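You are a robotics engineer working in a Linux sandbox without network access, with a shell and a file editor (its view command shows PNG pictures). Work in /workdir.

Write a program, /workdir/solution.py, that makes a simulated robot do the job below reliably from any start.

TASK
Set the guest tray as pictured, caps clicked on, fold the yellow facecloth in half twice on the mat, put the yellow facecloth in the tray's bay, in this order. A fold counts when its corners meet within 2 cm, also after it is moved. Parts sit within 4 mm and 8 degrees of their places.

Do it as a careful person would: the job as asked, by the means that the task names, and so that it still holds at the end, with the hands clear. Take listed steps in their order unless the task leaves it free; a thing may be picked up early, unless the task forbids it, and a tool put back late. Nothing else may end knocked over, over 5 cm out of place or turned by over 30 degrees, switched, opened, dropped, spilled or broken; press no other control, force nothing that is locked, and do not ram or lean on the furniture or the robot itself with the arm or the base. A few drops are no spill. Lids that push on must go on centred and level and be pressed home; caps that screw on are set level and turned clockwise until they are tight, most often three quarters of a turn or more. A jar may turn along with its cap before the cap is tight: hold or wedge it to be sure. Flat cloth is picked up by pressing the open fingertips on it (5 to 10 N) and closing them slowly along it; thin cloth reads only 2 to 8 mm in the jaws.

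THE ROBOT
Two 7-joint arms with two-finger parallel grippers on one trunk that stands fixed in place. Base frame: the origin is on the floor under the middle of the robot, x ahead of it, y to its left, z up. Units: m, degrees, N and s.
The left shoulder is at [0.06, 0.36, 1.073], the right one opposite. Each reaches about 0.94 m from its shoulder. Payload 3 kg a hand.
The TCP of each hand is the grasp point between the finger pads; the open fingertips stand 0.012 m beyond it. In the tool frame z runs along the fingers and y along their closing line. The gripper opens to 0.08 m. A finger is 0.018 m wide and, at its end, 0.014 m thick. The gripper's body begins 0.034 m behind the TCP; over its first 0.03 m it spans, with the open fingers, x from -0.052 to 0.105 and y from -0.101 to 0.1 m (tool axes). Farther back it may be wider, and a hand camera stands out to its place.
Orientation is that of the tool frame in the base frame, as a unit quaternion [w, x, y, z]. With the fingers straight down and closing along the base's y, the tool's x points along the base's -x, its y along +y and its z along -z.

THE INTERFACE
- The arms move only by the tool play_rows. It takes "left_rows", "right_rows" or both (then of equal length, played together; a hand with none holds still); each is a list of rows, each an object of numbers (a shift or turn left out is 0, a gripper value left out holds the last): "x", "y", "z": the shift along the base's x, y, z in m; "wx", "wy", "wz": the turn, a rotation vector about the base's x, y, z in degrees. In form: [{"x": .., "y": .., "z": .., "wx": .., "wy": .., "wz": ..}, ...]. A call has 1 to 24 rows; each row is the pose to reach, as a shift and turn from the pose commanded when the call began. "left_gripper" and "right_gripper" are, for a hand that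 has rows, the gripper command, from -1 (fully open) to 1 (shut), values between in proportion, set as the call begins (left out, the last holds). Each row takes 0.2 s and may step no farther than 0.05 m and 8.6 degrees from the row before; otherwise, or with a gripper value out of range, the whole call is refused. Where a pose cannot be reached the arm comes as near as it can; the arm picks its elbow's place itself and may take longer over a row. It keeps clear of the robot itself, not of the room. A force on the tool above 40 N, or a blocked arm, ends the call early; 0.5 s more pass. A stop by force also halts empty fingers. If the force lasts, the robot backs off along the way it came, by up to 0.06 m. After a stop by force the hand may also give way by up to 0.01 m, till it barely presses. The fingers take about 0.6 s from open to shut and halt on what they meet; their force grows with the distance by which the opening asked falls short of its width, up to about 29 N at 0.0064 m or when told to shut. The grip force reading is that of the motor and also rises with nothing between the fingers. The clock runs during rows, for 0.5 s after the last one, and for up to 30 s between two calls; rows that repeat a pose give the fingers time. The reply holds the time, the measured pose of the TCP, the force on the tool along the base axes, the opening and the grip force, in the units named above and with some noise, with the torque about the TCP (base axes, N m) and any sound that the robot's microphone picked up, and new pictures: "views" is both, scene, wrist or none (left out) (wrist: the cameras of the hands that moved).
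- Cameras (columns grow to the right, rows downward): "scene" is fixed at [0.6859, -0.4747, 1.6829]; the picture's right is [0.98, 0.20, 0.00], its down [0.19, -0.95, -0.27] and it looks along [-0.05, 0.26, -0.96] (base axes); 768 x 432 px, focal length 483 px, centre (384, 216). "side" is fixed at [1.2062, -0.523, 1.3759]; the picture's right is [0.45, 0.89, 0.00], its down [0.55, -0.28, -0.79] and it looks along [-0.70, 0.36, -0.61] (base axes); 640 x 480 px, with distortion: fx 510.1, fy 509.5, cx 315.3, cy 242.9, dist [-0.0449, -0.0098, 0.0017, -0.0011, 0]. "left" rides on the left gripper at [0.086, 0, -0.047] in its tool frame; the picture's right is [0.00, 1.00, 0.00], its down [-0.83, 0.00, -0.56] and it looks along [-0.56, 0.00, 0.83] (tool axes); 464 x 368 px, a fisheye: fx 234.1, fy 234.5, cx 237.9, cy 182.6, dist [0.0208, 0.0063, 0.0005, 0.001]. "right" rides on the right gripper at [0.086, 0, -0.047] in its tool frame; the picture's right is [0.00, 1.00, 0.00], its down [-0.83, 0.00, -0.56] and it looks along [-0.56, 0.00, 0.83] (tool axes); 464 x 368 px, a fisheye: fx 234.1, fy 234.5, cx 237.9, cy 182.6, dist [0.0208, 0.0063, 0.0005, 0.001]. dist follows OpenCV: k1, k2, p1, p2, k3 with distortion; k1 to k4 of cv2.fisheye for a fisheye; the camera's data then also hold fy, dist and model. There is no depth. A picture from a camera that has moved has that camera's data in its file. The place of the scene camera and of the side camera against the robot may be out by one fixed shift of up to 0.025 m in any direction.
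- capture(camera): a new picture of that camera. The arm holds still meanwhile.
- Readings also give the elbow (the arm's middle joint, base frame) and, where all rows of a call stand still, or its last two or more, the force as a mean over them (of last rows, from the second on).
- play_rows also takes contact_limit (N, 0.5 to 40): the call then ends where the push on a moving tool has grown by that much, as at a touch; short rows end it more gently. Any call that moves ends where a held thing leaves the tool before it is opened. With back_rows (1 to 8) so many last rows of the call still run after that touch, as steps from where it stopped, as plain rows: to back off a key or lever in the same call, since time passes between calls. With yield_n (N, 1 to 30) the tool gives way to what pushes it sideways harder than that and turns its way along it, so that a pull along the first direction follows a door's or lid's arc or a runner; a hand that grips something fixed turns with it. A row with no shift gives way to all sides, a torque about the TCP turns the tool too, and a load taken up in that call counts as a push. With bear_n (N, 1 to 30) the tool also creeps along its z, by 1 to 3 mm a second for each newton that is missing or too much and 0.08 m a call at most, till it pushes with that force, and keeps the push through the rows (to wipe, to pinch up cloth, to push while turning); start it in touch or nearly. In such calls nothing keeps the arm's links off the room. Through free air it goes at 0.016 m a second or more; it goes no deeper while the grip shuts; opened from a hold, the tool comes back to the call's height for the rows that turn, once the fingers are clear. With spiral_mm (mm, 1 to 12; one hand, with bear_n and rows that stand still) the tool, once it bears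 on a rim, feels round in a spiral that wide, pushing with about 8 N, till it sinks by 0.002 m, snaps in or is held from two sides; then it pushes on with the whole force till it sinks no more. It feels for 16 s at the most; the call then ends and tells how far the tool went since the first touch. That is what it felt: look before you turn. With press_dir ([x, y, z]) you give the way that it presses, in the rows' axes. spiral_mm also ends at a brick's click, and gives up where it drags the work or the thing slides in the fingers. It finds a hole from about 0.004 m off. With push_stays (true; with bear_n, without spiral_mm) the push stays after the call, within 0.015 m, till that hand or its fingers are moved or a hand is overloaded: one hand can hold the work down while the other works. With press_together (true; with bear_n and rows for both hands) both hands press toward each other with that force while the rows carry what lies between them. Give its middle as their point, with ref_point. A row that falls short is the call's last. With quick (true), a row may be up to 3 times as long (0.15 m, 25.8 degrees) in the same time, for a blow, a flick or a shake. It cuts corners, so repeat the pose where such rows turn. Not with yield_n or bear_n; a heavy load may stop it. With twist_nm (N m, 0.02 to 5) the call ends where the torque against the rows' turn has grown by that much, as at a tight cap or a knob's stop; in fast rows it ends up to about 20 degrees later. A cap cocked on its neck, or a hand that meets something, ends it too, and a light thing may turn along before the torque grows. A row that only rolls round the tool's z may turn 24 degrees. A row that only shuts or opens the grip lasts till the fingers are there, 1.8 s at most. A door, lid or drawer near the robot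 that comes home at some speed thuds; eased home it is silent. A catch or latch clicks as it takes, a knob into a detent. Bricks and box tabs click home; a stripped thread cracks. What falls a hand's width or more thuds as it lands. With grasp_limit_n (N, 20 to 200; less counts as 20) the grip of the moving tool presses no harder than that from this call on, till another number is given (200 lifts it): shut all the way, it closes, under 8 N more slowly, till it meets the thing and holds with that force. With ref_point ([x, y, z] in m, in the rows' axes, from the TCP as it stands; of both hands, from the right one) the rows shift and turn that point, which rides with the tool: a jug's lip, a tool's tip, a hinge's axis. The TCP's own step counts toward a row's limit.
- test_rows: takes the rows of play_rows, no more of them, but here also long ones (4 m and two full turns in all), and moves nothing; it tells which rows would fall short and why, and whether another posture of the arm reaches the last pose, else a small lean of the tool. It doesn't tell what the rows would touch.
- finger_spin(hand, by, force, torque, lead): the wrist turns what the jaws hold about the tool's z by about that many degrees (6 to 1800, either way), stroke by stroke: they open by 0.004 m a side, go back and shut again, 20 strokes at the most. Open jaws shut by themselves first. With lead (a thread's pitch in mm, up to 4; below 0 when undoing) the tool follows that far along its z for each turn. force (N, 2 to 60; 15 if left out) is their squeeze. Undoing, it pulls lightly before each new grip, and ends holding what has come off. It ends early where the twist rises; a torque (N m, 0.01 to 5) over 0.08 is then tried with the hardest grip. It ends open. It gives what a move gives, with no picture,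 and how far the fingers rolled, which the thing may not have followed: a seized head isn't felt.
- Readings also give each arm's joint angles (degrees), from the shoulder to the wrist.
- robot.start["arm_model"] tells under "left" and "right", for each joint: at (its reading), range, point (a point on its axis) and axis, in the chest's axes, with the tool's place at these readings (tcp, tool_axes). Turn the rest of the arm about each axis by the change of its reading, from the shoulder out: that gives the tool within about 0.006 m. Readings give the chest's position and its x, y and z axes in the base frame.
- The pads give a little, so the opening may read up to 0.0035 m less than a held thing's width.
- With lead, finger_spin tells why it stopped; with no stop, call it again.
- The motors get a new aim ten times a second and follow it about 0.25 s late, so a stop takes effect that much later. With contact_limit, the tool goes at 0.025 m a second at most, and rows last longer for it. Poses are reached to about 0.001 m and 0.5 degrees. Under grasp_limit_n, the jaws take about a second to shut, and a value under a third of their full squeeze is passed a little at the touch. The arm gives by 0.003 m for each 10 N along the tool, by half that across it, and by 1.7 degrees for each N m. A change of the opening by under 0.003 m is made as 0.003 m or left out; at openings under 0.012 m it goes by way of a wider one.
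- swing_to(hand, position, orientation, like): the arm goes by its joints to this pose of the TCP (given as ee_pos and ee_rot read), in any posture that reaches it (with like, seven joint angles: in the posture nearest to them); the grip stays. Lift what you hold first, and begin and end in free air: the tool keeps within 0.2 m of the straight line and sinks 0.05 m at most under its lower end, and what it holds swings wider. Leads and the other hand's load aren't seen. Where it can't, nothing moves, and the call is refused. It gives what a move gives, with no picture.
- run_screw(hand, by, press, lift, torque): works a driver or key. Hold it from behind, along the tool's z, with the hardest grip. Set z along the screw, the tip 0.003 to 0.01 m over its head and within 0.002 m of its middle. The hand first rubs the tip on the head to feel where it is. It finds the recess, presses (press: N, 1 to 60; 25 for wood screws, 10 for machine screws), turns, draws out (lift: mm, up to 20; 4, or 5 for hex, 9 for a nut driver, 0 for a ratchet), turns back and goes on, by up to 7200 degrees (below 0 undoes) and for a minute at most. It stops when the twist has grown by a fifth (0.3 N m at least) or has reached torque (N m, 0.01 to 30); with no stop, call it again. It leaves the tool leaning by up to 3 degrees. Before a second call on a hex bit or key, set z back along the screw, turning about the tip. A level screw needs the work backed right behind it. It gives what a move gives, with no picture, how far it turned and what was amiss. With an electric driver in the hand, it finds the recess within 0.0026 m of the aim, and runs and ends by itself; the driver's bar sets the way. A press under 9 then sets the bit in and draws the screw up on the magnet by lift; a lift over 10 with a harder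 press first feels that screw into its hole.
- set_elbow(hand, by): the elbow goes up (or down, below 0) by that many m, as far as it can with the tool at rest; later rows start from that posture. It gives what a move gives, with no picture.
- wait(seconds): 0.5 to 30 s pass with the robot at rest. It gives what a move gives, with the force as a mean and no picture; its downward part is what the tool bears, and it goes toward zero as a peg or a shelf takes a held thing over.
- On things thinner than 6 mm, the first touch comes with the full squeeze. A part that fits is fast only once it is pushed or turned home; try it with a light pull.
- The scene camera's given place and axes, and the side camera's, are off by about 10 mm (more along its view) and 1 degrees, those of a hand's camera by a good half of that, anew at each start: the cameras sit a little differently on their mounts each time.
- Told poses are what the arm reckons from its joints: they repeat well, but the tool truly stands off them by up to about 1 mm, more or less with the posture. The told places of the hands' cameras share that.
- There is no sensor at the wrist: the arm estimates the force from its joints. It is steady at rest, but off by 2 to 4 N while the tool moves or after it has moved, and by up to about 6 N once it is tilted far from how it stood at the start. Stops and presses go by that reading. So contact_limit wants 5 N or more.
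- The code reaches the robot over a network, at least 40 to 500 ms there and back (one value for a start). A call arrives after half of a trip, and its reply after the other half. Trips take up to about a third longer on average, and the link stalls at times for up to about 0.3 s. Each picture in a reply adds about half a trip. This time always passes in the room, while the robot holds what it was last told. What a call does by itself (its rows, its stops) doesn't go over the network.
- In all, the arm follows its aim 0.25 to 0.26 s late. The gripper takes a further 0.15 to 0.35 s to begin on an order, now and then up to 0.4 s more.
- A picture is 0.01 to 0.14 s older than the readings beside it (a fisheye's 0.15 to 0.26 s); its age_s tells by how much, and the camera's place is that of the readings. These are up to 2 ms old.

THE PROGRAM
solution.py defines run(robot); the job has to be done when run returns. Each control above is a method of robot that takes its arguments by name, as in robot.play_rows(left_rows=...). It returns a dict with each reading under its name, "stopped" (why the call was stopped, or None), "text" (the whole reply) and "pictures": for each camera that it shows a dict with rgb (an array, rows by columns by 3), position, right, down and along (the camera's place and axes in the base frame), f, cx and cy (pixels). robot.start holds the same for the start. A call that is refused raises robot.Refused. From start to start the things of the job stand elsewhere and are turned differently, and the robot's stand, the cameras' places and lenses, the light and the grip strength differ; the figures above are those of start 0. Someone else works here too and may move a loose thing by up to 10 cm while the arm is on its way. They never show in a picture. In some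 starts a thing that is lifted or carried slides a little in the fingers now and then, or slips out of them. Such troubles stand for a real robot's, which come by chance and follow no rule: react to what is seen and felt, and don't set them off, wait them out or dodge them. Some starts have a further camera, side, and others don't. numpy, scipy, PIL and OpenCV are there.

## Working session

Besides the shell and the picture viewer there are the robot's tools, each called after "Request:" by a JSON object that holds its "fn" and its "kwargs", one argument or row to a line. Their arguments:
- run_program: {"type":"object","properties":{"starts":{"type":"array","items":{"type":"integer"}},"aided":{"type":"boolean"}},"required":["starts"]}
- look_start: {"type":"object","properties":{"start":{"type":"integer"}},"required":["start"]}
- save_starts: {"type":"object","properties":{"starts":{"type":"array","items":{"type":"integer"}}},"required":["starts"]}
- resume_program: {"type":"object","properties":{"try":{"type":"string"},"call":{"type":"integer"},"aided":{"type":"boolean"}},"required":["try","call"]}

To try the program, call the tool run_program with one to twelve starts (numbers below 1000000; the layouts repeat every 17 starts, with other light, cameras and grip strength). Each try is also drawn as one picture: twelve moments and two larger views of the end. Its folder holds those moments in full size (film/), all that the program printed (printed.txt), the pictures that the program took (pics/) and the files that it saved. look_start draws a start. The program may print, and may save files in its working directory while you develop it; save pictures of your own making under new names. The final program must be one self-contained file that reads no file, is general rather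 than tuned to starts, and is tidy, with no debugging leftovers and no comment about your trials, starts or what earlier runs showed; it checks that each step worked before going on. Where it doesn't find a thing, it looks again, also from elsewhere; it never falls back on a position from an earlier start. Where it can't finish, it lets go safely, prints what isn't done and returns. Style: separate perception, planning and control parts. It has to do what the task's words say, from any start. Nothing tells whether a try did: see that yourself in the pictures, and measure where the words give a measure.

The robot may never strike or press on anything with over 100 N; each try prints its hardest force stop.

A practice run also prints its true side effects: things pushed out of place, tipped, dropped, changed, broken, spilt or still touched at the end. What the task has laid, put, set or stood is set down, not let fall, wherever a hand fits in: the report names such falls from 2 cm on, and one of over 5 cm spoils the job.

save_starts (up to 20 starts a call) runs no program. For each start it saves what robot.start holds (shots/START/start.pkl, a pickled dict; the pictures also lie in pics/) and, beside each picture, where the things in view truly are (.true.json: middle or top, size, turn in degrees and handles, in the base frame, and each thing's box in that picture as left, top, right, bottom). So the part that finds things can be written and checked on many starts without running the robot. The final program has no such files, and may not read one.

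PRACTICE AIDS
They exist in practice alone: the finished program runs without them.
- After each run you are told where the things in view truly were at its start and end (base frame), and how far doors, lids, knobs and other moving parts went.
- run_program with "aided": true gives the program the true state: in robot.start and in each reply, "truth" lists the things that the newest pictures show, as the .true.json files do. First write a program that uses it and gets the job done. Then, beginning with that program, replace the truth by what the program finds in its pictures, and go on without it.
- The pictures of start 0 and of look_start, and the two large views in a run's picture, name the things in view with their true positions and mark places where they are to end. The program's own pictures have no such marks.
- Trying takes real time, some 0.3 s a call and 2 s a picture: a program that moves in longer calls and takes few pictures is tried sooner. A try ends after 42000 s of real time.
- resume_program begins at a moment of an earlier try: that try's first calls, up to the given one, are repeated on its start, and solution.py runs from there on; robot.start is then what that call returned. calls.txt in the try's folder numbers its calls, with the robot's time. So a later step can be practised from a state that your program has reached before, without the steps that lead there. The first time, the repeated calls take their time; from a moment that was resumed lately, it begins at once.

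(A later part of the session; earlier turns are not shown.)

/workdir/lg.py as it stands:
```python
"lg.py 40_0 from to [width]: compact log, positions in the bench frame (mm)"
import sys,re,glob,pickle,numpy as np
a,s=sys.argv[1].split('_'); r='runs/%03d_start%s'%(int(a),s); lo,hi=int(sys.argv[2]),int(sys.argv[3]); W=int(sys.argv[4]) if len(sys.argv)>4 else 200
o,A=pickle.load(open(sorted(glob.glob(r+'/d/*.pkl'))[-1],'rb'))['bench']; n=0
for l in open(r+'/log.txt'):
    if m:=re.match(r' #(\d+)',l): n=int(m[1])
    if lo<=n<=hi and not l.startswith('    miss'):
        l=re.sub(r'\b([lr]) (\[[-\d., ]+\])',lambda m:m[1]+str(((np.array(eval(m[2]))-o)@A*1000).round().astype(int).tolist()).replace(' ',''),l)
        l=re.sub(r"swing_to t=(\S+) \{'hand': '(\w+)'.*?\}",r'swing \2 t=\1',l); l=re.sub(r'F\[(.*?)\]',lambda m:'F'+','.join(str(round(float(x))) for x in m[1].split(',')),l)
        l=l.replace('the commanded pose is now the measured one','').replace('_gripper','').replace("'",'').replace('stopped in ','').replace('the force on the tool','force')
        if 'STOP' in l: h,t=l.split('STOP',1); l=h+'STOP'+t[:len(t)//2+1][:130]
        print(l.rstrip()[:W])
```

```bash
cd /workdir && cat src/e_plan.py
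```

```text
# ======================================================================================
# Planning: reach, clearance and grasps
# ======================================================================================

FINGERTIP, HOVER = 0.012, 0.08
CAMERA_IN_HAND, CAMERA_ALONG = np.array([0.086, 0.0, -0.047]), np.array([-0.563, 0.0, 0.826])
WRIST_BEHIND, WRIST_ASIDE, WRIST_RADIUS = 0.207, 0.088, 0.07
CRAMPED_STRETCH, LEAST_STRETCH, EASY_STRETCH, FULL_STRETCH = 0.25, 0.38, 0.71, 0.7185
WRIST_TURN, WORKING_TURN = (-100.0, 198.0), 45.0
HANDED = {"left": -1, "right": 1}
LANE_EDGE = -0.018
BOARD = np.array([[x, BOARD_FOOT + s * np.sin(np.radians(BOARD_LEAN)), s * np.cos(np.radians(BOARD_LEAN))]
                  for x in np.linspace(*BOARD_SPAN, 24) for s in np.linspace(0, BOARD_LENGTH, 33)])


def viewpoint(xy, height, yaw, pitch):
    """The hand pose whose camera looks at a spot on the table from that height."""
    axes = Frame.of_hand(pose((0, 0), 0, yaw, pitch)).axes
    along = axes @ CAMERA_ALONG
    position = np.array([*xy, 0]) + along * height / along[2] - axes @ CAMERA_IN_HAND
    return pose(position, position[2], yaw, pitch)


def overhead(xy, height, yaw):
    """A hand pose whose camera is straight above a spot."""
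    return viewpoint(xy + height / 4 * direction(yaw), height, yaw, -20)


@dataclass
class Arm:
    """Where an arm can take its hand."""
    shoulder: np.ndarray
    side: str = "right"

    def outward(self, point):
        return heading(point[:2] - self.shoulder[:2])

    def wrist(self, hand_pose):
        hand = Frame.of_hand(hand_pose)
        toward = hand.local(self.shoulder)[:2]
        return hand([*toward * WRIST_ASIDE / length(toward), -WRIST_BEHIND])

    def bulk(self, hand_pose):
        """Points round the hand's body and its wrist."""
        body = [resample(rectangle(0.08, 0.101, z, (0.028, 0)), 0.03) for z in (-0.034, -0.07, -0.11)]
        return np.vstack([Frame.of_hand(hand_pose)(np.vstack(body)), self.wrist(hand_pose) + circle(WRIST_RADIUS, 0, count=12)])

    def stretch(self, hand_pose):
        return length(self.wrist(hand_pose) - self.shoulder)

    def wound(self, hand_pose):
        """The same pose with its yaw in the wrist's range, or None if the wrist cannot turn there."""
        low, high = sorted(HANDED[self.side] * np.array(WRIST_TURN))
        turn = wrap(hand_pose[3] - self.outward(hand_pose), (low + high) / 2)
        if not low <= turn <= high:
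            return None
        return np.array([*hand_pose[:3], self.outward(hand_pose) + turn, *hand_pose[4:]])

    def looking_at(self, xy, height, turn, pitch):
        """A viewpoint with the hand turned by that much from outward, or less if that would cramp the arm."""
        for turn in np.linspace(turn, 0, 10):
            hand_pose = viewpoint(xy, height, self.outward(np.array(xy)) + turn, pitch)
            if self.stretch(hand_pose) > LEAST_STRETCH:
                break
        return self.within_reach(hand_pose)

    def eased(self, hand_pose):
        """The pose, leaning toward the shoulder or away from it if the arm would be cramped or stretched."""
        way = direction(self.outward(hand_pose) - hand_pose[3])
        lean = np.array([0, 0, 0, 0, *way]) * (-1 if self.stretch(hand_pose) < LEAST_STRETCH else 1)
        for degrees in range(0, 40, 2):
            if CRAMPED_STRETCH < self.stretch(hand_pose + degrees * lean) < EASY_STRETCH - 0.02:
                break
        return hand_pose + degrees * lean

    def within_reach(self, hand_pose):
        """The pose, drawn in toward the shoulder if the arm is too short for it, or eased if the arm would be cramped."""
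        if self.stretch(hand_pose) < CRAMPED_STRETCH:
            return self.eased(hand_pose)
        inward = pose(-0.005 * direction(self.outward(hand_pose)), 0, 0)
        while self.stretch(hand_pose) > FULL_STRETCH:
            hand_pose = hand_pose + inward
        return hand_pose


def hand_boxes(opening):
    """The hand as boxes (low corner, high corner) in the tool frame, with y folded over."""
    gap = opening / 2
    return np.array([[[-0.009, gap, -0.004], [0.009, gap + 0.014, FINGERTIP]],
                     [[-0.01, gap, -0.012], [0.01, gap + 0.02, -0.004]],
                     [[-0.01, gap, -0.034], [0.01, gap + 0.027, -0.012]],
                     [[-0.052, 0.0, -0.11], [0.105, 0.101, -0.034]],
                     [[-0.06, 0.0, -0.26], [0.06, 0.06, -0.11]]])


def clearance(arm, hand_pose, opening, points):
    """The gap between the hand or wrist and the nearest of the points; negative where they overlap."""
    if not len(points):
        return np.inf
    local = Frame.of_hand(hand_pose).local(points)
    local[:, 1] = np.abs(local[:, 1])
    boxes = hand_boxes(opening)[:, :, None]
    hand = np.maximum(boxes[:, 0] - local, local - boxes[:, 1]).max(axis=2).min()
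    return min(hand, np.linalg.norm(points - arm.wrist(hand_pose), axis=1).min() - WRIST_RADIUS)


def hand_corners(hand_pose, opening):
    """The corners of the hand's boxes, a row of them for each box."""
    corners = [list(product(box[:, 0], [*box[:, 1], *-box[:, 1]], box[:, 2])) for box in hand_boxes(opening)]
    return Frame.of_hand(hand_pose)(corners)


def fixtures(scene):
    return np.vstack([BOARD, scene.tray(np.vstack(TRAY_RIMS)), scene.clutter])


def obstacles(scene, without=()):
    parts = [frame(part.shape.skin) for part, frame in scene.frames().items() if part not in without]
    return np.vstack([fixtures(scene), *parts])


@dataclass(frozen=True)
class Grasp:
    """A way to hold a part: the hand's pose in the part's frame, and the jaws' opening and final width.

    A fitting grasp leaves the part free to go into its place in the tray. A grasp for a part that
    has fallen over names the pitch of the hand at which to put it down again.
    """
    pose: np.ndarray
    opening: float
    width: float
    fitting: bool
    cost: float = 0.0
    skew: float = 0.0
    end_pitch: float = None

    def on(self, frame, shut=False):
        return (frame @ Frame.of_hand(self.pose + [0, 0, 0, 0 if shut else self.skew, 0, 0])).hand_pose(0)

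    def held(self):
        """The part's frame in the tool frame."""
        return Frame.of_hand(self.pose).inverse()


GRIP_HEIGHT = {BOTTLE: 0.055, CAP: 0.0165, POT: 0.036, LID: 0.017, DISH: 0.0245, REST: 0.0185, SOAP: 0.0185}

# For a fallen part: where on its axis to hold it, how far the hand may lean as it puts it down,
# and from what tilt the part comes to stand by itself.
RIGHTING = {BOTTLE: (0.055, -80, 10), POT: (0.036, -62, 28), CAP: (0.0085, -52, 38), LID: (0.011, -75, 45)}


def upright_grasps(shape):
    """Grasps from straight above, as (spot, height, yaw, width, margins of the opening, fitting)."""
    height = GRIP_HEIGHT[shape]
    if shape.is_round:
        return [((0, 0), height, yaw, 2 * shape.radius, (0.022, 0.012), True) for yaw in range(0, 360, 15)]
    long, short = shape.half
    grasps = []
    for turn in (0, 180):
        grasps.append(((0, 0), height, 90 + turn, 2 * long, (0.016, 0.009), True))
        grasps.append(((0, 0), height, turn, 2 * short, (0.022, 0.009), True))
        grasps.append(((0, 0), 0.0155, 90 + turn, 2 * long, (0.016, 0.009), False))
        for x in (0.0, 0.012 - long, long - 0.012):
            grasps.append(((x, 0), 0.0155, turn, 2 * short, (0.022, 0.009), False))
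            if shape.hollow:
                grasps += [((0.75 * x, side * (short - 0.0015)), 0.018, turn, 0.003, (0.01,), False) for side in (-1, 1)]
    return grasps


def righting_grasps(shape):
    """Grasps of a round part that lies on its side or its head: to stand it up, or else to lay it down in a handier way."""
    height, steepest, settles = RIGHTING[shape]
    grasps = []
    for pitch, yaw, short, margin in product((-165, -150, -130, -105, -90, -80, -70, -57, 70, 90), range(0, 360, 20), (0.004, 0.008), (0.026, 0.012)):
        stands = -pitch <= settles - steepest and pitch < 0
        end_pitch = max(pitch if stands else pitch - 90 * np.sign(pitch), steepest)
        spot = Frame.of_hand(pose((0, 0), shape.height - height if pitch < -120 else height, yaw, pitch))([0, 0, -short])
        cost = (3 + abs(pitch + 65) / 10 if stands else 11) + 200 * short - 40 * margin
        grasps.append(Grasp(pose(spot, spot[2], yaw, pitch), 2 * shape.radius + margin, 2 * shape.radius, False, cost, 0.0, end_pitch))
    return grasps


def grasps_of(shape):
    """All grasps of a shape: also leaning ones, which reach farther, and skewed ones, which turn it as they shut."""
    grasps = righting_grasps(shape) if shape.is_round else []
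    for spot, height, yaw, width, margins, fitting in upright_grasps(shape):
        for pitch in (0, -15, -25, -35, -45, 15):
            leaning = pose(spot, height, yaw, pitch)
            leaning = raised(leaning, max(0.0015 - hand_corners(leaning, 0)[0, :, 2].min(), 0))
            if hand_corners(leaning, 0)[3, :, 2].min() < 0.004:
                continue
            cost = abs(pitch) / 15 + 40 * length(spot) + 0.3 * (fitting and not shape.is_round)
            grasps += [Grasp(leaning, min(width + margin, 0.08), width, fitting and not pitch, cost + 0.7 * k)
                       for k, margin in enumerate(margins)]
            if shape is REST and pitch < 0:
                grasps += [Grasp(leaning, min(width + 0.03, 0.08), width, False, cost + 3, skew) for skew in (-18, 18)]
    return grasps


GRASPS = {shape: grasps_of(shape) for shape in GRIP_HEIGHT}


@dataclass
class Move:
    """Take a part with a grasp and put it at a frame: into its place, or aside."""
    part: Part
    grasp: Grasp
    goal: Frame
    final: bool


class Planner:
    """Chooses grasps, places to put things and routes for one arm."""

    def __init__(self, scene, arm):
        self.scene, self.arm = scene, arm

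    def strain(self, hand_pose, opening, points, least=0.0015):
        """The cost of a hand pose: higher when it is tight or stretched, infinite when it will not do."""
        hand_pose = self.arm.wound(hand_pose)
        if hand_pose is None or not CRAMPED_STRETCH - 0.02 < (stretch := self.arm.stretch(hand_pose)) < FULL_STRETCH:
            return np.inf
        gap = clearance(self.arm, hand_pose, opening, points)
        if gap < least:
            return np.inf
        turn = abs(hand_pose[3] - self.arm.outward(hand_pose) - WORKING_TURN)
        return 200 * max(0.009 - gap, 0) + 400 * max(stretch - EASY_STRETCH, 0) + turn / 150

    def _over_ground(self, hand_pose, opening):
        corners = hand_corners(hand_pose, opening).reshape(-1, 3)
        return (corners[:, 2] - self.scene.support(corners[:, :2])).min()

    def _best_goal(self, grasp, goals, points, least):
        costs = [self.strain(grasp.on(goal, shut=True), grasp.width + 0.007, points, least) for goal in goals]
        return min(costs), goals[int(np.argmin(costs))]

    def _picks(self, part, grasps, points):
        """The grasps that can be made where the part stands, the easiest first: those with a free view of it."""
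        frame, picks = self.scene.frames()[part], []
        for grasp in grasps:
            lean = 180 - (frame @ Frame.of_hand(grasp.pose)).tilt
            if lean > 48 or self._over_ground(hand_pose := grasp.on(frame), grasp.opening) < 0.0003:
                continue
            if np.isfinite(cost := grasp.cost + self.strain(hand_pose, grasp.opening, points)):
                camera = Frame.of_hand(raised(hand_pose, HOVER))(CAMERA_IN_HAND)
                hidden = distance_to_segment(points, frame([0, 0, part.shape.height]), camera).min() < 0.012
                picks.append((cost + 2 * hidden + abs(hand_pose[5]) / 12, grasp))
        return sorted(picks, key=lambda pick: pick[0])

    def _placing(self, part, grasp):
        """The cost of putting a part into its place with a grasp, and the easiest frame for that."""
        place = self.scene.place_of(part)
        goals = [place @ Frame.level(0, 0, 0, yaw) for yaw in (range(0, 360, 15) if part.shape.is_round else (0, 180))]
        return self._best_goal(grasp, goals, obstacles(self.scene, [part, part.base]), -0.001)

    def into_place(self, part):
        """Moves that take the part straight to its place, the easiest first."""
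        moves = []
        for cost, grasp in self._picks(part, [grasp for grasp in GRASPS[part.shape] if grasp.fitting], obstacles(self.scene, [part]))[:6]:
            extra, goal = self._placing(part, grasp)
            if np.isfinite(extra):
                moves.append((cost + extra, Move(part, grasp, goal, True)))
        return [move for _, move in sorted(moves, key=lambda entry: entry[0])]

    def toward_place(self, part):
        """Moves that take the part to its place, or else to a spot where it can be held fit for that, or else make room for it."""
        return self.into_place(part) or self.aside(part) or self.unblock(part)

    def free_spots(self, part, near, keep_out):
        """Spots on the table or in the tray's bay with room all round, the nearest first."""
        points = np.vstack([obstacles(self.scene, [part])[len(BOARD):], self.scene.cloth])[::3, :2]
        on_table = Chart((0.2, TABLE_FRONT + 0.07), (0.5, 0.1), 0.02).xy.reshape(-1, 2)
        in_bay = self.scene.tray(with_height(Chart((-0.04, -0.04), (0.05, 0.05), 0.04).xy.reshape(-1, 2), 0))[:, :2]
        spots = [xy for xy in [*on_table[~self.scene.over_tray(on_table, 0.03)], *in_bay]
                 if not keep_out(xy) and self.arm.stretch(pose(xy, 0.02, 0)) < EASY_STRETCH - 0.04]
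        room = [np.linalg.norm(points - xy, axis=1).min() - part.shape.radius for xy in spots]
        costs = [length(xy - near) + 6 * max(0.055 - gap, 0) + 0.2 * self.scene.over_tray(xy) for xy, gap in zip(spots, room)]
        return [spots[k] for k in np.argsort(costs) if room[k] > 0.012]

    def _rests(self, part, grasp, frame, xy):
        """Frames in which a part that is taken from that frame may be put down on a spot."""
        ground = self.scene.support(xy)
        if grasp.end_pitch is None:
            yaws = frame.yaw + np.array([0, -30, 30, -90, 90]) if part.shape.is_round else wrap(np.array([0, 90]), frame.yaw, 180)
            return [Frame.level(*xy, ground, yaw) for yaw in yaws]
        rests = []
        for turn in (175, 195, 150, 125, 100):
            hand_pose = pose(xy, 0, self.arm.outward(xy) + turn, grasp.end_pitch)
            lowest = min((Frame.of_hand(hand_pose) @ grasp.held())(part.shape.skin)[:, 2].min(),
                         hand_corners(hand_pose, grasp.opening)[..., 2].min() - 0.005)
            rests.append(Frame.of_hand(raised(hand_pose, ground - lowest)) @ grasp.held())
        return rests

    def resting(self, part, grasp, frame, keep_out=lambda xy: False):
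        """The move that puts a held part from that frame on a free spot where it can be gripped fit for its place, or None."""
        points = obstacles(self.scene, [part])
        fitting = [other for other in GRASPS[part.shape] if other.fitting and (part.shape.is_round or np.isfinite(self._placing(part, other)[0]))]
        for xy in self.free_spots(part, frame.xy, keep_out)[::2]:
            cost, goal = self._best_goal(grasp, self._rests(part, grasp, frame, xy), points, 0.004)
            upright = Frame.level(*xy, self.scene.support(xy), goal.yaw)
            if np.isfinite(cost) and any(self.strain(other.on(upright), other.opening, points, 0.006) < 2 for other in fitting):
                return Move(part, grasp, goal, False)
        return None

    def aside(self, part, keep_out=lambda xy: False):
        """Moves that put the part on a free spot in easy reach."""
        picks = self._picks(part, GRASPS[part.shape], obstacles(self.scene, [part]))[:4]
        return [move for _, grasp in picks if (move := self.resting(part, grasp, self.scene.frames()[part], keep_out))]

    def unblock(self, part):
        """Moves that put aside another part which is in the way of taking this one."""
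        laden = [other.base for other in self.scene.placed]
        others = {other: frame(other.shape.skin) for other, frame in self.scene.frames().items()
                  if other is not part and (other in self.scene.loose or (other.shape is BOTTLE and other not in laden))}
        choices = []
        for cost, grasp in self._picks(part, GRASPS[part.shape], obstacles(self.scene, [part, *others]))[:40]:
            hand_pose = grasp.on(self.scene.loose[part])
            blockers = [other for other, skin in others.items() if clearance(self.arm, hand_pose, grasp.opening, skin) < 0.002]
            choices.append((cost + 4 * len(blockers), blockers))
        near = self.scene.loose[part].xy
        for _, blockers in sorted(choices, key=lambda choice: choice[0]):
            for other in blockers:
                if moves := self.aside(other, lambda xy: length(xy - near) < 0.16 or (abs(xy[1] - near[1]) < 0.09 and near[0] > 0.3)):
                    return moves
        return []

    def route(self, start, goal, opening, load=None):
        """A way up, across and down. With a load (part, frame in the tool) it goes round things and stays as low as it can."""
        points = np.vstack([obstacles(self.scene), self.scene.cloth])
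        corners = [start, self._detour(start, goal, points, load[0].shape.radius), goal] if load else [start, goal]
        way = [start] + [step for a, b in zip(corners, corners[1:]) for step in line(a, b, 2 * steps_between(a, b, 0.024 if load else 0.036))]
        lowest = min(start[2], goal[2], 0.02) if load else max(start[2], goal[2])
        heights = [next((z for z in np.arange(lowest, 0.5, 0.006) if self._passes(at_height(step, z), opening, points, load)), 0.5)
                   for step in way]
        heights[0], heights[-1] = max(heights[0], min(start[2], goal[2])), max(heights[-1], goal[2])
        heights = ndimage.maximum_filter1d(heights, 5 if load else 2 * len(way))
        route = [at_height(step, z) for step, z in zip(way[::2], heights[::2])]
        route[:1] = line(start, route[0], steps_between(start, route[0], 0.024)) * bool(abs(heights[0] - start[2]) > 0.001)
        return [self.arm.within_reach(step) for step in route] + [goal] * bool(heights[-1] > goal[2])

    def _detour(self, start, goal, points, radius):
        """The pose by which a load of that radius passes over the least."""
        chart = Chart((-0.2, -0.25), (0.7, 0.25), 0.005)
        cells = np.round((points[:, :2] - chart.low) / chart.cell).astype(int).clip(0, np.array(chart.xy.shape[1::-1]) - 1)
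        heights = np.zeros(chart.xy.shape[:2], np.float32)
        np.maximum.at(heights, (cells[:, 1], cells[:, 0]), points[:, 2])
        heights = cv2.dilate(heights, disc(round((radius + 0.01) / chart.cell)))
        spots = np.vstack([(start + goal)[:2] / 2, Chart((0.0, -0.12), (0.5, 0.13), 0.02).xy.reshape(-1, 2)])
        reach = max(length((end - [*self.arm.shoulder, 0, 0, 0])[:2]) for end in (start, goal))
        spots = spots[np.linalg.norm(spots - self.arm.shoulder[:2], axis=1) <= max(reach, 0.72)]
        costs, legs = 0, []
        for end in (start[:2], goal[:2]):
            legs.append(np.linalg.norm(spots - end, axis=1) + 1e-6)
            cells = (np.linspace(end, spots, 40) - chart.low) / chart.cell
            costs += legs[-1] * (0.02 + ndimage.map_coordinates(heights, cells.T[::-1], order=0).mean(axis=1))
        best = np.argmin(costs)
        between = start + (goal - start) * legs[0][best] / (legs[0][best] + legs[1][best])
        return np.array([*spots[best], *between[2:]])

    def _passes(self, hand_pose, opening, points, load):
        hand_pose = self.arm.within_reach(hand_pose)
        if load:
            skin = (Frame.of_hand(hand_pose) @ load[1])(load[0].shape.skin)
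            middle = skin[:, :2].mean(0)
            near = np.linalg.norm(points[:, :2] - middle, axis=1) < np.linalg.norm(skin[:, :2] - middle, axis=1).max() + 0.008
            below = points[near, 2].max(initial=float(self.scene.support(middle)))
            if skin[:, 2].min() < below + 0.014 or self._over_ground(hand_pose, opening) < 0.01:
                return False
        return clearance(self.arm, hand_pose, opening, points) > 0.004

    def parking(self, cloth):
        """Where to take a heap with that footprint, and where to leave it clear of the tray's lane."""
        middle = cloth.mean(0)
        yaw = wrap(heading(np.linalg.svd(cloth - middle, full_matrices=False)[2][0]), 0, 180)
        local = Frame.level(*middle, 0, yaw).local(np.column_stack([cloth, 0 * cloth[:, 0]]))
        waist = np.array([0, np.median(local[np.abs(local[:, 0]) < 0.02, 1]), 0])
        parts = np.array([frame.xy for frame in self.scene.loose.values()] + [[1.0, 0.0]])

        def cost(goal):
            xy = goal(local - waist)[:, :2]
            crowding = max(0.05 - np.linalg.norm(xy[:, None] - parts, axis=2).min(), 0)
            return (3 * max(xy[:, 1].max() - LANE_EDGE + 0.02, 0) + 3 * crowding + max(TABLE_FRONT - xy[:, 1].min(), 0)
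                    + max(TABLE_END - xy[:, 0].min(), 0) + 0.1 * length(goal.xy - [-0.02, -0.1]))

        goals = [Frame.level(x, y, 0, turn) for x in np.arange(-0.08, 0.01, 0.01) for y in np.arange(-0.14, -0.07, 0.01)
                 for turn in range(-20, 21, 5)]
        return Frame.level(*middle, 0, yaw) @ Frame.level(*waist, 0), min(goals, key=cost)
```

```bash
cd /workdir && python ts.py 41_38,49 x | fold -w 220; python lg.py 41_38 104 116 170
```

```text
start38  tB#67:0 pB#80:18s0 cB#94:1 oB#106[lost#113][DROP#113]<tumbled orange bottle 0.4900 [0.167 0.079 0.028] 92><no move orange bottle><tumbled orange bottle 0.6200 [0.167 0.077 0.024] 89> tC#142:2 pC#156:2 cC#169:4 d
ish~#183 dish#192:2 rest~#204 rest#213:15s9 soap#228:0(98%,1.4) pot#241{stay 32%,1.2}:1 lid#253:2(52%,0.4)<no move orange bottle>{tray 54%}<tumbled orange bottle 0.4300 [0.168 0.082 0.036] 101><no move orange bottle>{tra
y 53%}<tumbled orange bottle 0.4500 [0.168 0.082 0.036] 102>
start49  tB#67:0 pB#79:0 cB#92:16s-1 oB#105:1 tC#117:2 pC#130:2 cC#144:2 oC#158:2 pot~#172 dish~#182<tumbled soap dish 0.9100 [ 0.522 -0.07   0.001] 1> dish~#195<tumbled soap dish 0.9900 [ 0.523 -0.07  -0.   ] 0> dish~#2
08<tumbled soap dish 0.9900 [ 0.523 -0.07   0.001] 0> dish~#221<tumbled soap dish 1.0000 [ 0.524 -0.071  0.   ] 0> dish~#234<tumbled soap dish 1.0000 [ 0.524 -0.07   0.001] 0> dish~#248<tumbled soap dish 1.0000 [ 0.524 -
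0.07   0.001] 0> dish~#261<tumbled soap dish 0.9800 [ 0.524 -0.07   0.001] 0> dish~#274<tumbled soap dish 0.9700 [ 0.524 -0.07   0.001] 0> dish~#287<tumbled soap dish 1.0000 [ 0.524 -0.069  0.001] 0><no move soap dish>{t
ray 53%}<tumbled soap dish 1.0000 [ 0.525 -0.069  0.001] 1> pot#318:0 lid#330:0(36%,0.7) rest~#343<no move soap dish>{tray 49%}<tumbled soap dish 1.0000 [ 0.525 -0.069  0.001] 1><no move soap dish>{tray 50%}<tumbled soap
 dish 1.0000 [ 0.524 -0.07   0.001] 0>
 #104 n=3 t=224.4  r[122,127,109] F0,0,0 w37.2 g0  stops so far: 1, the hardest at 40 N
> inspect cream bottle
 #105 n=18 t=228.8 {right: -1.0} r[101,140,166] F1,0,0 w79.8 g0  stops so far: 1, the hardest at 40 N
 #106 capture right inspect cream bottle
> tray share 0.7233
> CHECK tray  err mm [-0.3  0.2 -0.6] yaw -0.3 tilt est 0.6 true None
> see_placed cream bottle 1.0000 [ 0.0008 -0.    ] -0.0000
> CHECK placed cream bottle err mm [ 0.7 -0.9 -0.6] yaw -0.3 tilt est 0.6 true 0
> move orange bottle True [ 0.     0.     0.055 60.     0.     0.   ] 0.0520 [0.1624 0.1268]
 #107 n=8 t=231.8 {right: -0.3} r[168,-42,135] F0,0,-1 w51.9 g0  stops so far: 1, the hardest at 40 N
 #108 capture right move orange bottle
> CHECK seen orange bottle err mm [-0.5 -0.9 -0. ] yaw 1.9 tilt est 0.0 true 0
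 #109 n=1 t=233.2  r[166,-42,135] F1,0,-1 w51.9 g0  stops so far: 1, the hardest at 40 N
 #110 n=5 t=237.2 {contact_limit: 10} r[166,-42,55] F0,-1,-1 w51.9 g0  stops so far: 1, the hardest at 40 N
 #111 n=5 t=239.4 {right: 1.0} r[166,-42,55] F0,-1,-1 w28.8 g37  stops so far: 1, the hardest at 40 N
 #112 n=1 t=240.3  r[166,-42,55] F0,-1,-1 w28.8 g37  stops so far: 1, the hardest at 40 N
 #113 n=12 t=243.2  r[173,111,102] F0,-1,-1 w0.0 g25 STOP row 10 (right hand): the held thing left the tool;  stops so far: 1, the
> dropped orange bottle
 #114 n=5 t=245.3 {right: 0.075} r[173,111,102] F0,-1,-1 w36.9 g0  stops so far: 1, the hardest at 40 N
 #115 n=3 t=246.7  r[173,111,147] F0,0,0 w36.9 g0  stops so far: 1, the hardest at 40 N
 #116 n=18 t=251.1 {right: -1.0} r[154,102,213] F-1,0,-1 w79.5 g0  stops so far: 1, the hardest at 40 N
```

```bash
cd /workdir && python lg.py 41_49 180 196 200; ls runs/041_start49/ runs/041_start38 | head -40; cat pic.py
```

```text
 #180 n=2 t=383.0 {contact_limit: 7} r[360,21,35] F-1,1,0 w43.4 g25 STOP row 2 (right hand): force changed by as much as was asked; the commanded pose now lies on the rows line, as far along as the to
 #181 n=5 t=385.0 {right: -0.275} r[360,21,35] F-1,1,0 w51.3 g0
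 #182 n=3 t=386.2  r[359,21,81] F-1,0,-1 w51.3 g0
> move soap dish False [ -0.0173   0.0235   0.018  180.     -35.       0.    ] 0.0130 [ 0.28  -0.058]
 #183 n=12 t=389.8 {right: 0.675} r[430,-14,98] F0,0,0 w13.4 g0
 #184 n=12 t=392.8 {right: 0.675} r[503,-49,98] F0,-1,1 w13.4 g0
 #185 capture right move soap dish
> CHECK seen soap dish err mm [1.  2.9 0.5] yaw 0.6 tilt est 0.0 true 0
 #186 n=5 t=397.1 {contact_limit: 10} r[503,-48,22] F0,-1,5 w13.5 g1
 #187 n=5 t=398.7  r[503,-48,99] F0,-1,1 w13.4 g0
 #188 n=10 t=401.4 {right: -1.0} r[478,-70,213] F1,0,0 w80.0 g0
 #189 capture right move soap dish
> seek soap dish
 #190 n=8 t=404.1 {right: -1.0} r[467,-80,140] F0,0,-1 w80.0 g0
 #191 capture right seek soap dish
 #192 n=19 t=408.8 {right: -1.0} r[436,-109,146] F-1,0,-1 w80.0 g0
 #193 capture right seek soap dish
 #194 n=19 t=413.5 {right: -1.0} r[430,-54,146] F-1,0,-1 w80.0 g0
 #195 capture right seek soap dish
> M tumbled soap dish 0.9100 [ 0.522 -0.07   0.001] 1
> CHECK tumbled soap dish err mm [-0.1  1.8  0.5] yaw 0.0 tilt est 0.0 true 0
> move soap dish False [ -0.0173   0.0235   0.018  180.     -35.       0.    ] 0.0130 [ 0.28  -0.058]
 #196 n=20 t=419.2 {right: 0.675} r[400,-64,146] F-2,0,-1 w12.9 g0
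runs/041_start38:
calls.txt
d
film
film.png
log.txt
pics
printed.txt
solution.py

runs/041_start49/:
calls.txt
d
film
film.png
log.txt
pics
printed.txt
solution.py
"pic.py run_start:n[+k] ... : the k-th capture at or after call n"
from off import *
import os
ims=[];L=[]
for a in sys.argv[1:]:
    r,n=a.split(':'); r='%03d_start%s'%(int(r.split('_')[0]),r.split('_')[1]); n,*k=n.split('+')
    N=sorted(int(os.path.basename(f)[:-4]) for f in glob.glob(f'runs/{r}/d/*.pkl')); n=[x for x in N if x>=int(n)][int(k[0]) if k else 0]
    ims.append(cap(r,n)['picture']['rgb']); L.append(f'{r} #{n}')
tile(ims,3,labels=L)
```

```bash
cd /workdir && python pic.py 41_49:185 41_49:191 41_38:117 41_38:119 41_38:121 41_38:123; grep -n "soap dish" runs/041_start49/log.txt | grep -E "CHECK seen|move soap" | head -20 | cut -c1-150; grep -A1 "CHECK seen soap dish" runs/041_start49/log.txt | head -0; python lg.py 41_49 196 290 120 | grep contact_limit
```

```text
408:> move soap dish False [ -0.0173   0.0235   0.018  180.     -35.       0.    ] 0.0130 [ 0.28  -0.058]
413: #185 capture right move soap dish
414:> CHECK seen soap dish err mm [1.  2.9 0.5] yaw 0.6 tilt est 0.0 true 0
421: #189 capture right move soap dish
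434:> move soap dish False [ -0.0173   0.0235   0.018  180.     -35.       0.    ] 0.0130 [ 0.28  -0.058]
439: #198 capture right move soap dish
440:> CHECK seen soap dish err mm [0.9 2.5 0.5] yaw 0.4 tilt est 0.0 true 0
447: #202 capture right move soap dish
460:> move soap dish False [ -0.0173   0.0235   0.018  180.     -35.       0.    ] 0.0130 [ 0.28  -0.058]
465: #211 capture right move soap dish
466:> CHECK seen soap dish err mm [0.  3.2 0.5] yaw 0.2 tilt est 0.0 true 0
473: #215 capture right move soap dish
486:> move soap dish False [ -0.0173   0.0235   0.018  180.     -35.       0.    ] 0.0130 [ 0.28  -0.058]
491: #224 capture right move soap dish
492:> CHECK seen soap dish err mm [0.2 1.8 0.5] yaw 0.2 tilt est 0.0 true 0
499: #228 capture right move soap dish
512:> move soap dish False [ -0.0173   0.0235   0.018  180.     -35.       0.    ] 0.0130 [ 0.28  -0.058]
517: #237 capture right move soap dish
518:> CHECK seen soap dish err mm [0.7 2.  0.5] yaw 0.3 tilt est 0.0 true 0
527: #242 capture right move soap dish
 #199 n=4 t=428.1 {contact_limit: 10} r[503,-48,22] F2,0,6 w12.7 g0
 #212 n=4 t=458.9 {contact_limit: 10} r[504,-47,22] F-1,-1,6 w13.0 g0
 #225 n=5 t=489.9 {contact_limit: 10} r[504,-49,22] F-2,-1,7 w12.7 g0
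 #239 n=5 t=522.0 {contact_limit: 10} r[505,-48,22] F-2,0,6 w13.1 g0
 #252 n=5 t=553.1 {contact_limit: 10} r[505,-47,22] F-1,0,3 w12.7 g0
 #265 n=4 t=584.8 {contact_limit: 10} r[505,-48,22] F0,1,1 w13.3 g0 STOP row 4 (right hand): force changed by as much as
 #278 n=4 t=616.1 {contact_limit: 10} r[505,-46,22] F1,0,2 w12.7 g0 STOP row 4 (right hand): force changed by as much as
```

View /workdir/v/a.png

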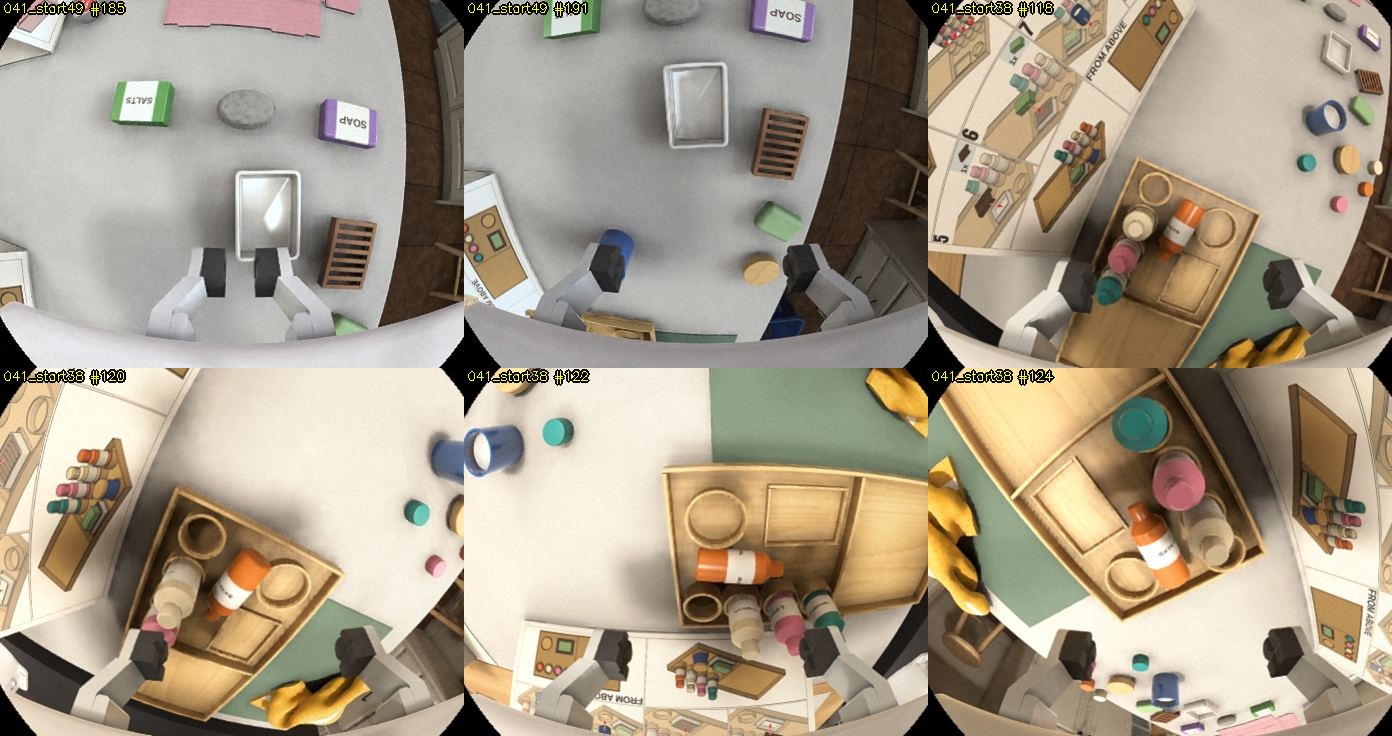

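```bash
cd /workdir && cat src/a_kit.py | sed -n 1,105p; cat smoke3.py; for f in runs/0{38,39,40,41}_start*/log.txt; do grep -h "> move soap dish False" $f | sed 's/  */ /g' | cut -c1-75 | uniq -c | sed "s#^#$(dirname $f | cut -c6-) #"; done
```

```text
# ======================================================================================
# The things of the job: their sizes, colours and places in the picture
# ======================================================================================

TABLE_HEIGHT = 0.74
TABLE_END, TABLE_FRONT = -0.182, -0.208
MAT_HALF, MAT_TOP = np.array([0.148, 0.158]), 0.003

# The instruction board leans back behind the tray.
BOARD_SPAN, BOARD_FOOT, BOARD_LEAN, BOARD_LENGTH = (-0.005, 0.45), 0.184, 29.0, 0.32

# Colours are (ln R/G, ln G/B), taken against the grey of the table.
COLOURS = {"mat": (-0.19, 0.11), "wood": (0.155, 0.32), "yellow": (0.27, 0.95), "teal": (-0.85, -0.01),
           "pink": (0.46, -0.17), "cream": (0.04, 0.135), "orange": (0.55, 0.7), "blue": (-0.27, -0.38),
           "green": (-0.2, 0.27), "brown": (0.22, 0.17)}

# The tray's frame lies under the middle of its bay.
TRAY_BESIDE_MAT = np.array([0.27, 0.08])
TRAY_ENDS, TRAY_HALF_WIDTH, TRAY_FLOOR, TRAY_WALL = (-0.085, 0.255), 0.084, 0.008, 0.021
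TRAY_FEET, TRAY_HOLDERS = (-0.06, 0.235), (0.16, 0.0, TRAY_WALL)
SOCKETS = [(0.1093 + 0.04065 * k, 0.05) for k in range(4)]
DISH_FRAME, POT_RING = (0.1338, -0.0396), (0.2163, -0.0396)
TRAY_RIMS = ([resample(rectangle(0.085, TRAY_HALF_WIDTH, TRAY_WALL, (x, 0)), 0.005) for x in (0.0, 0.17)]
             + [resample(rectangle(0.0375, 0.0275, 0.0135, DISH_FRAME), 0.004), circle(0.025, 0.0185, POT_RING)]
             + [circle(0.018, 0.026, centre) for centre in SOCKETS])


@dataclass(frozen=True, eq=False)
class Shape:
    """A kind of part. Its frame lies under its middle, with x along its longer side.

    A label hides the colour between two heights; sure is the share of outline that identifies it.
    """
    half: tuple
    height: float
    solids: tuple
    is_round: bool = False
    hollow: bool = False
    label: tuple = None
    sure: float = 0.7

    @property
    def radius(self):
        return self.half[0] if self.is_round else float(np.hypot(*self.half))

    @cached_property
    def skin(self):
        """Points all over its outside."""
        points = []
        for rings in self.solids:
            for low, high in zip(rings, rings[1:]):
                for share in np.linspace(0, 1, 2 + int((high[0, 2] - low[0, 2]) / 0.006)):
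                    points.append(resample(low + share * (high - low), 0.004))
        return np.vstack(points + [resample(self.solids[-1][-1] * [0.5, 0.5, 1], 0.006)])


def turned_shape(*solids, **traits):
    rings = tuple(tuple(circle(radius, z) for radius, z in profile) for profile in solids)
    radius = max(radius for profile in solids for radius, _ in profile)
    return Shape((radius, radius), solids[-1][-1][1], rings, is_round=True, **traits)


def block_shape(half, height, corner, bevel=0.0, **traits):
    levels = ((bevel, 0.0), (0.0, bevel), (0.0, height - bevel), (bevel, height))
    rings = tuple(rounded(half[0] - inset, half[1] - inset, corner - inset, z) for inset, z in levels)
    return Shape(half, height, (rings,), **traits)


BOTTLE = turned_shape([(0.013, 0.0), (0.015, 0.004), (0.015, 0.061), (0.009, 0.068)],
                      [(0.0075, 0.068), (0.0075, 0.08)], label=(0.02, 0.054), sure=0.45)
CAP = turned_shape([(0.012, 0.0), (0.012, 0.017)])
POT = turned_shape([(0.022, 0.0), (0.022, 0.046)], hollow=True, sure=0.45)
LID = turned_shape([(0.018, 0.0), (0.018, 0.008)], [(0.023, 0.008), (0.023, 0.018)])
DISH = block_shape((0.035, 0.025), 0.019, 0.004, hollow=True, sure=0.85)
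REST = block_shape((0.031, 0.021), 0.012, 0.001)
SOAP = block_shape((0.025, 0.016), 0.018, 0.005, bevel=0.003)
DISH_RIM = resample(rounded(0.0335, 0.0235, 0.003, DISH.height), 0.003)


@dataclass(frozen=True, eq=False)
class Part:
    """A part, and its place in the tray's frame: where it stands and on which other part."""
    name: str
    shape: Shape
    colour: str
    place: tuple
    base: "Part" = None


def kit():
    """The parts in the order of the instruction sheet."""
    colours = ("teal", "pink", "cream", "orange")
    bottles = [Part(f"{c} bottle", BOTTLE, c, (*xy, TRAY_FLOOR)) for c, xy in zip(colours, SOCKETS)]
    caps = [Part(f"{b.colour} cap", CAP, b.colour, (*b.place[:2], TRAY_FLOOR + 0.068), b) for b in bottles]
    dish = Part("soap dish", DISH, None, (*DISH_FRAME, TRAY_FLOOR))
    rest = Part("soap rest", REST, "brown", (*DISH_FRAME, TRAY_FLOOR + 0.004), dish)
    soap = Part("soap", SOAP, "green", (*DISH_FRAME, TRAY_FLOOR + 0.016), dish)
    pot = Part("cotton pot", POT, "blue", (*POT_RING, TRAY_FLOOR))
    lid = Part("pot lid", LID, "wood", (*POT_RING, TRAY_FLOOR + 0.039), pot)
    return [*bottles, *caps, dish, rest, soap, pot, lid]


KIT = kit()
from off import *
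import time,os
lib.NOTE=print
P_={p.name:p for p in KIT}
for run,n0,name in (('038_start21',191,'soap dish'),('038_start20',86,None),('038_start10',178,'soap dish')):
    N=sorted(int(os.path.basename(f)[:-4]) for f in glob.glob(f'runs/{run}/d/*.pkl')); N=[n for n in N if n>=n0][:3]
    D=[cap(run,n) for n in N]; V=[view_of(d) for d in D]; bench=Frame(*D[0]['bench'])
    name=name or D[0]['tag'].split(' ',1)[1]; part=P_[name]
    s=Scene(); s.expect_tray(TRAY_ON_MAT.xy,0)
    for d in D:
      for t in d['truth']:
        if t['name']==NAMES.get(name,name): print(run,d['n'],t['name'],bench.local(t['centre']).round(3).tolist(),t.get('tilt'),t['yaw']-bench.yaw)
    t0=time.time(); sp=s.suspects(V[:1],part); print(' suspects',np.round(sp,3).tolist(),time.time()-t0)
    print(' ',s.see_tumbled(V,part,sp[0]),time.time()-t0, part in s.loose and s.loose[part]([0,0,part.shape.height/2]).round(3).tolist())
038_start10      10 > move soap dish False [ 0. 0. 0.0245 90. 0. 0. ] 0.0800 [ 0.44 -0.018]
038_start17       1 > move soap dish False [ -0.0173 0.0235 0.018 180. -25. 0. ] 0.0130 [ 0.2 -
038_start18       1 > move soap dish False [ 0.0173 0.0235 0.018 0. -25. 0. ] 0.0130 [ 0.22 -0.
038_start19       1 > move soap dish False [ -0.023 0. 0.0162 180. -25. 0. ] 0.0720 [ 0.3 -0.05
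038_start21       1 > move soap dish False [ -0.0173 -0.0235 0.018 180. -25. 0. ] 0.0130 [0.32 
038_start24       1 > move soap dish False [ -0.0173 0.0235 0.018 180. -35. 0. ] 0.0130 [ 0.22 
038_start25       1 > move soap dish False [ -0.0173 -0.0235 0.018 180. -25. 0. ] 0.0130 [ 0.2 
038_start30       1 > move soap dish False [0.0173 0.0235 0.018 0. 0. 0. ] 0.0130 [0.34 0.042]
038_start5       1 > move soap dish False [ -0.0173 -0.0235 0.018 180. -25. 0. ] 0.0130 [ 0.2 
039_start0       1 > move soap dish False [ -0.0173 0.0235 0.018 180. -25. 0. ] 0.0130 [ 0.2 -
039_start3       1 > move soap dish False [ 0. -0.0235 0.018 180. 0. 0. ] 0.0130 [ 0.24 -0.078
039_start4       1 > move soap dish False [ -0.0173 -0.0235 0.018 180. -25. 0. ] 0.0130 [0.32 
039_start8       1 > move soap dish False [ 0. 0. 0.0245 180. -35. 0. ] 0.0720 [0.3 0.042]
039_start9       1 > move soap dish False [ 0. 0. 0.0245 90. 0. 0. ] 0.0800 [ 0.2 -0.118]
040_start0       1 > move soap dish False [ -0.0173 0.0235 0.018 180. -25. 0. ] 0.0130 [ 0.28 
040_start1       1 > move soap dish False [ 0.0173 0.0235 0.018 0. -25. 0. ] 0.0130 [ 0.22 -0.
040_start13       1 > move soap dish False [0.0173 0.0235 0.018 0. 0. 0. ] 0.0130 [0.34 0.042]
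040_start14       1 > move soap dish False [ 0.0173 0.0235 0.018 0. -25. 0. ] 0.0130 [ 0.26 -0.
040_start14       1 > move soap dish False [ 0.0173 0.0235 0.018 0. -45. 0. ] 0.0130 [ 0.22 -0.
040_start2       1 > move soap dish False [ -0.023 0. 0.0162 180. -25. 0. ] 0.0720 [ 0.28 -0.0
040_start7       1 > move soap dish False [ -0.0173 0.0235 0.018 180. -35. 0. ] 0.0130 [ 0.22 
040_start8       1 > move soap dish False [ -0.0173 -0.0235 0.018 180. -25. 0. ] 0.0130 [ 0.24
040_start8       1 > move soap dish False [ 0. 0. 0.0245 180. -35. 0. ] 0.0720 [-0.0714 0.0774
040_start8       8 > move soap dish False [0. 0. 0.0155 0. 0. 0. ] 0.0720 [-0.0714 0.0774]
040_start8      10 > move soap dish False [0. 0. 0.0155 0. 0. 0. ] 0.0720 [-0.0712 0.0768]
041_start34       1 > move soap dish False [ -0.0173 0.0235 0.018 180. -25. 0. ] 0.0130 [ 0.26 
041_start38       1 > move soap dish False [ -0.0173 -0.0235 0.018 180. -25. 0. ] 0.0130 [0.32 
041_start39       1 > move soap dish False [ -0.0173 -0.0235 0.018 180. -25. 0. ] 0.0130 [ 0.2 
041_start42       1 > move soap dish False [ 0. 0. 0.0245 180. -35. 0. ] 0.0720 [0.3 0.042]
041_start47       1 > move soap dish False [ 0. 0. 0.0245 270. 15. 0. ] 0.0800 [0.34 0.042]
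041_start48       1 > move soap dish False [ 0.0173 0.0235 0.018 0. -25. 0. ] 0.0130 [ 0.22 -0.
041_start49       9 > move soap dish False [ -0.0173 0.0235 0.018 180. -35. 0. ] 0.0130 [ 0.28 
```

```bash
cd /workdir && sed -n 1,433p src/c_find.py | grep -n "def \|^class " ; sed -n '/def see_tumbled/,/^    def [a-z_]*(self, view):/p' src/c_find.py | head -70; cat off.py
```

```text
18:def find_bench(views):
25:    def mat_weights(x, y):
29:    def tray_weights(x, y):
38:def mat_outline(view):
46:def calibrate(views, bench, reaches, mount=None):
50:    def frames(values):
53:    def trace(values, reach):
58:    def project(values, k, points):
67:def true_up(mount, landmarks):
74:    def misses(values):
90:def fit_lines(views, image, lines, frame, spread, reaches, ridge=False):
95:    def moved(values):
99:    def trace(values, reach):
114:def outlines(view, shape, frame, above=-1.0):
133:def fit_part(views, part, frame, spread=ON_TABLE, reaches=(6, 3, 2), above=-1.0):
144:def patches(views, part, chart, z, count, masks=(0,)):
148:    def weights(x, y):
160:def search_part(view, part, support):
170:def postures(shape, point, yaw):
180:def hollowness(views, part, frame, z):
192:def mouth_put_right(views, part, frame):
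199:def search_tumbled(views, part, near, masks):
214:def fit_tray(view, frame, hidden=None):
216:    def rims(_, placed):
223:def search_tray(view, support):
227:    def rims(x, y):
231:    def body(x, y):
244:def silhouette(view, points):
251:def cloth_mask(view):
261:def disc(radius):
265:class Scene:
268:    def __init__(self):
276:    def ground(xy):
279:    def over_tray(self, xy, margin=0.0):
283:    def support(self, xy):
287:    def place_of(self, part):
293:    def frames(self):
296:    def expect_tray(self, xy, yaw):
302:    def covered(self, view, colour=None):
310:    def misleading(self, view, part):
317:    def see_tray(self, view):
327:    def tray_stays(self, view):
333:    def see_placed(self, view, part, lenience=0.0):
348:    def forget(self, part):
352:    def see_cloth(self, view):
358:    def _is_other_part(self, view, part, frame):
366:    def _find(self, view, part):
376:    def survey(self, views):
386:    def see_part(self, view, part):
393:    def suspects(self, views, part):
403:    def see_tumbled(self, views, part, near):
413:    def see_changes(self, view):
421:    def _clutter(self, view, views):
    def see_tumbled(self, views, part, near):
        """Update a part that may lie anyhow near a spot; tells whether it was found."""
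        frame, share = search_tumbled(views, part, near, [self.misleading(view, part) for view in views])
        NOTE("M tumbled", part.name, round(share, 2), frame.origin.round(3), round(frame.tilt))
        if frame.tilt < UPRIGHT and abs(frame.origin[2] - self.support(frame.xy)) < 0.003:
            frame, _ = fit_part(views, part, Frame.level(*frame.xy, self.support(frame.xy), frame.yaw))
        if share >= 0.95 * part.shape.sure and -0.004 < frame(part.shape.skin)[:, 2].min() < 0.06:
            self.loose[part] = frame
        return part in self.loose

    def see_changes(self, view):
"offline helpers"
import glob,pickle,numpy as np,cv2,importlib,sys
import lib; from lib import *
def load(run,tag=None,camera='right'):
    out=[]
    for f in sorted(glob.glob(f'runs/{run}/d/*.pkl')):
        d=pickle.load(open(f,'rb'))
        if d['camera']==camera and (tag is None or d['tag']==tag): d['n']=int(f.split('/')[-1][:-4]); out.append(d)
    return out
def true_bench(k):
    import tr; m=tr.truth(k%17)['mat']; return Frame.level(*m['top'][:2],.74,m['yaw'])
def ortho(v,xr,yr,z,res=.0005,img=None,frame=None):
    X,Y=np.meshgrid(np.arange(xr[0],xr[1],res),np.arange(yr[1],yr[0],-res)); P=np.stack([X,Y,X*0+z],-1)
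    if frame is not None: P=frame(P)
    uv=v.project(P).astype(np.float32); return cv2.remap(v.rgb if img is None else img,uv[...,0],uv[...,1],cv2.INTER_CUBIC)
def tile(ims,cols,name='v/a.png',labels=None):
    H=max(i.shape[0] for i in ims); W=max(i.shape[1] for i in ims); out=np.zeros((H*-(-len(ims)//cols),W*cols,3),np.uint8)
    for k,i in enumerate(ims):
        if i.dtype!=np.uint8: i=np.clip(i*255,0,255).astype(np.uint8)
        if i.ndim==2: i=np.dstack([i]*3)
        i=i.copy()
        if labels: cv2.putText(i,str(labels[k]),(3,12),0,.42,(0,0,0),3); cv2.putText(i,str(labels[k]),(3,12),0,.42,(255,255,0),1)
        out[k//cols*H:k//cols*H+i.shape[0],k%cols*W:k%cols*W+i.shape[1]]=i
    cv2.imwrite(name,out[:,:,::-1])
NAMES={'teal bottle':'shampoo bottle','pink bottle':'lotion bottle','cream bottle':'shower gel bottle','orange bottle':'bath oil bottle','soap':'guest soap'}
def true_parts(k):
    import json; b=true_bench(k); out={}
    for c in('scene','side'):
        T=json.load(open(f'/workdir/shots/{k%17}/pics/000_{c}.true.json'))['things']; caps=[x for x in T if x['name']=='bottle cap']
        for p in KIT:
            if p.shape is CAP: t=[caps[KIT.index(p)-4]] if len(caps)==4 else []
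            else: t=[x for x in T if x['name']==NAMES.get(p.name,p.name)]
            if t: out.setdefault(p,Frame.level(*b.local(t[0]['centre'])[:2],0,t[0]['yaw']-b.yaw))
    return out
np.set_printoptions(suppress=True,precision=2,linewidth=200)

def view_of(d):
    m=d['mounts'].get(d['camera']); return View(d['picture'],Frame(*d['bench']),m and Frame(*m),d['greys'].get(d['camera']))
def cap(run,n):
    d=pickle.load(open(glob.glob(f'/workdir/runs/{run}/d/{n:03d}.pkl')[0],'rb')); d['n']=n; return d
lib.NOTE=lambda *a:None
```

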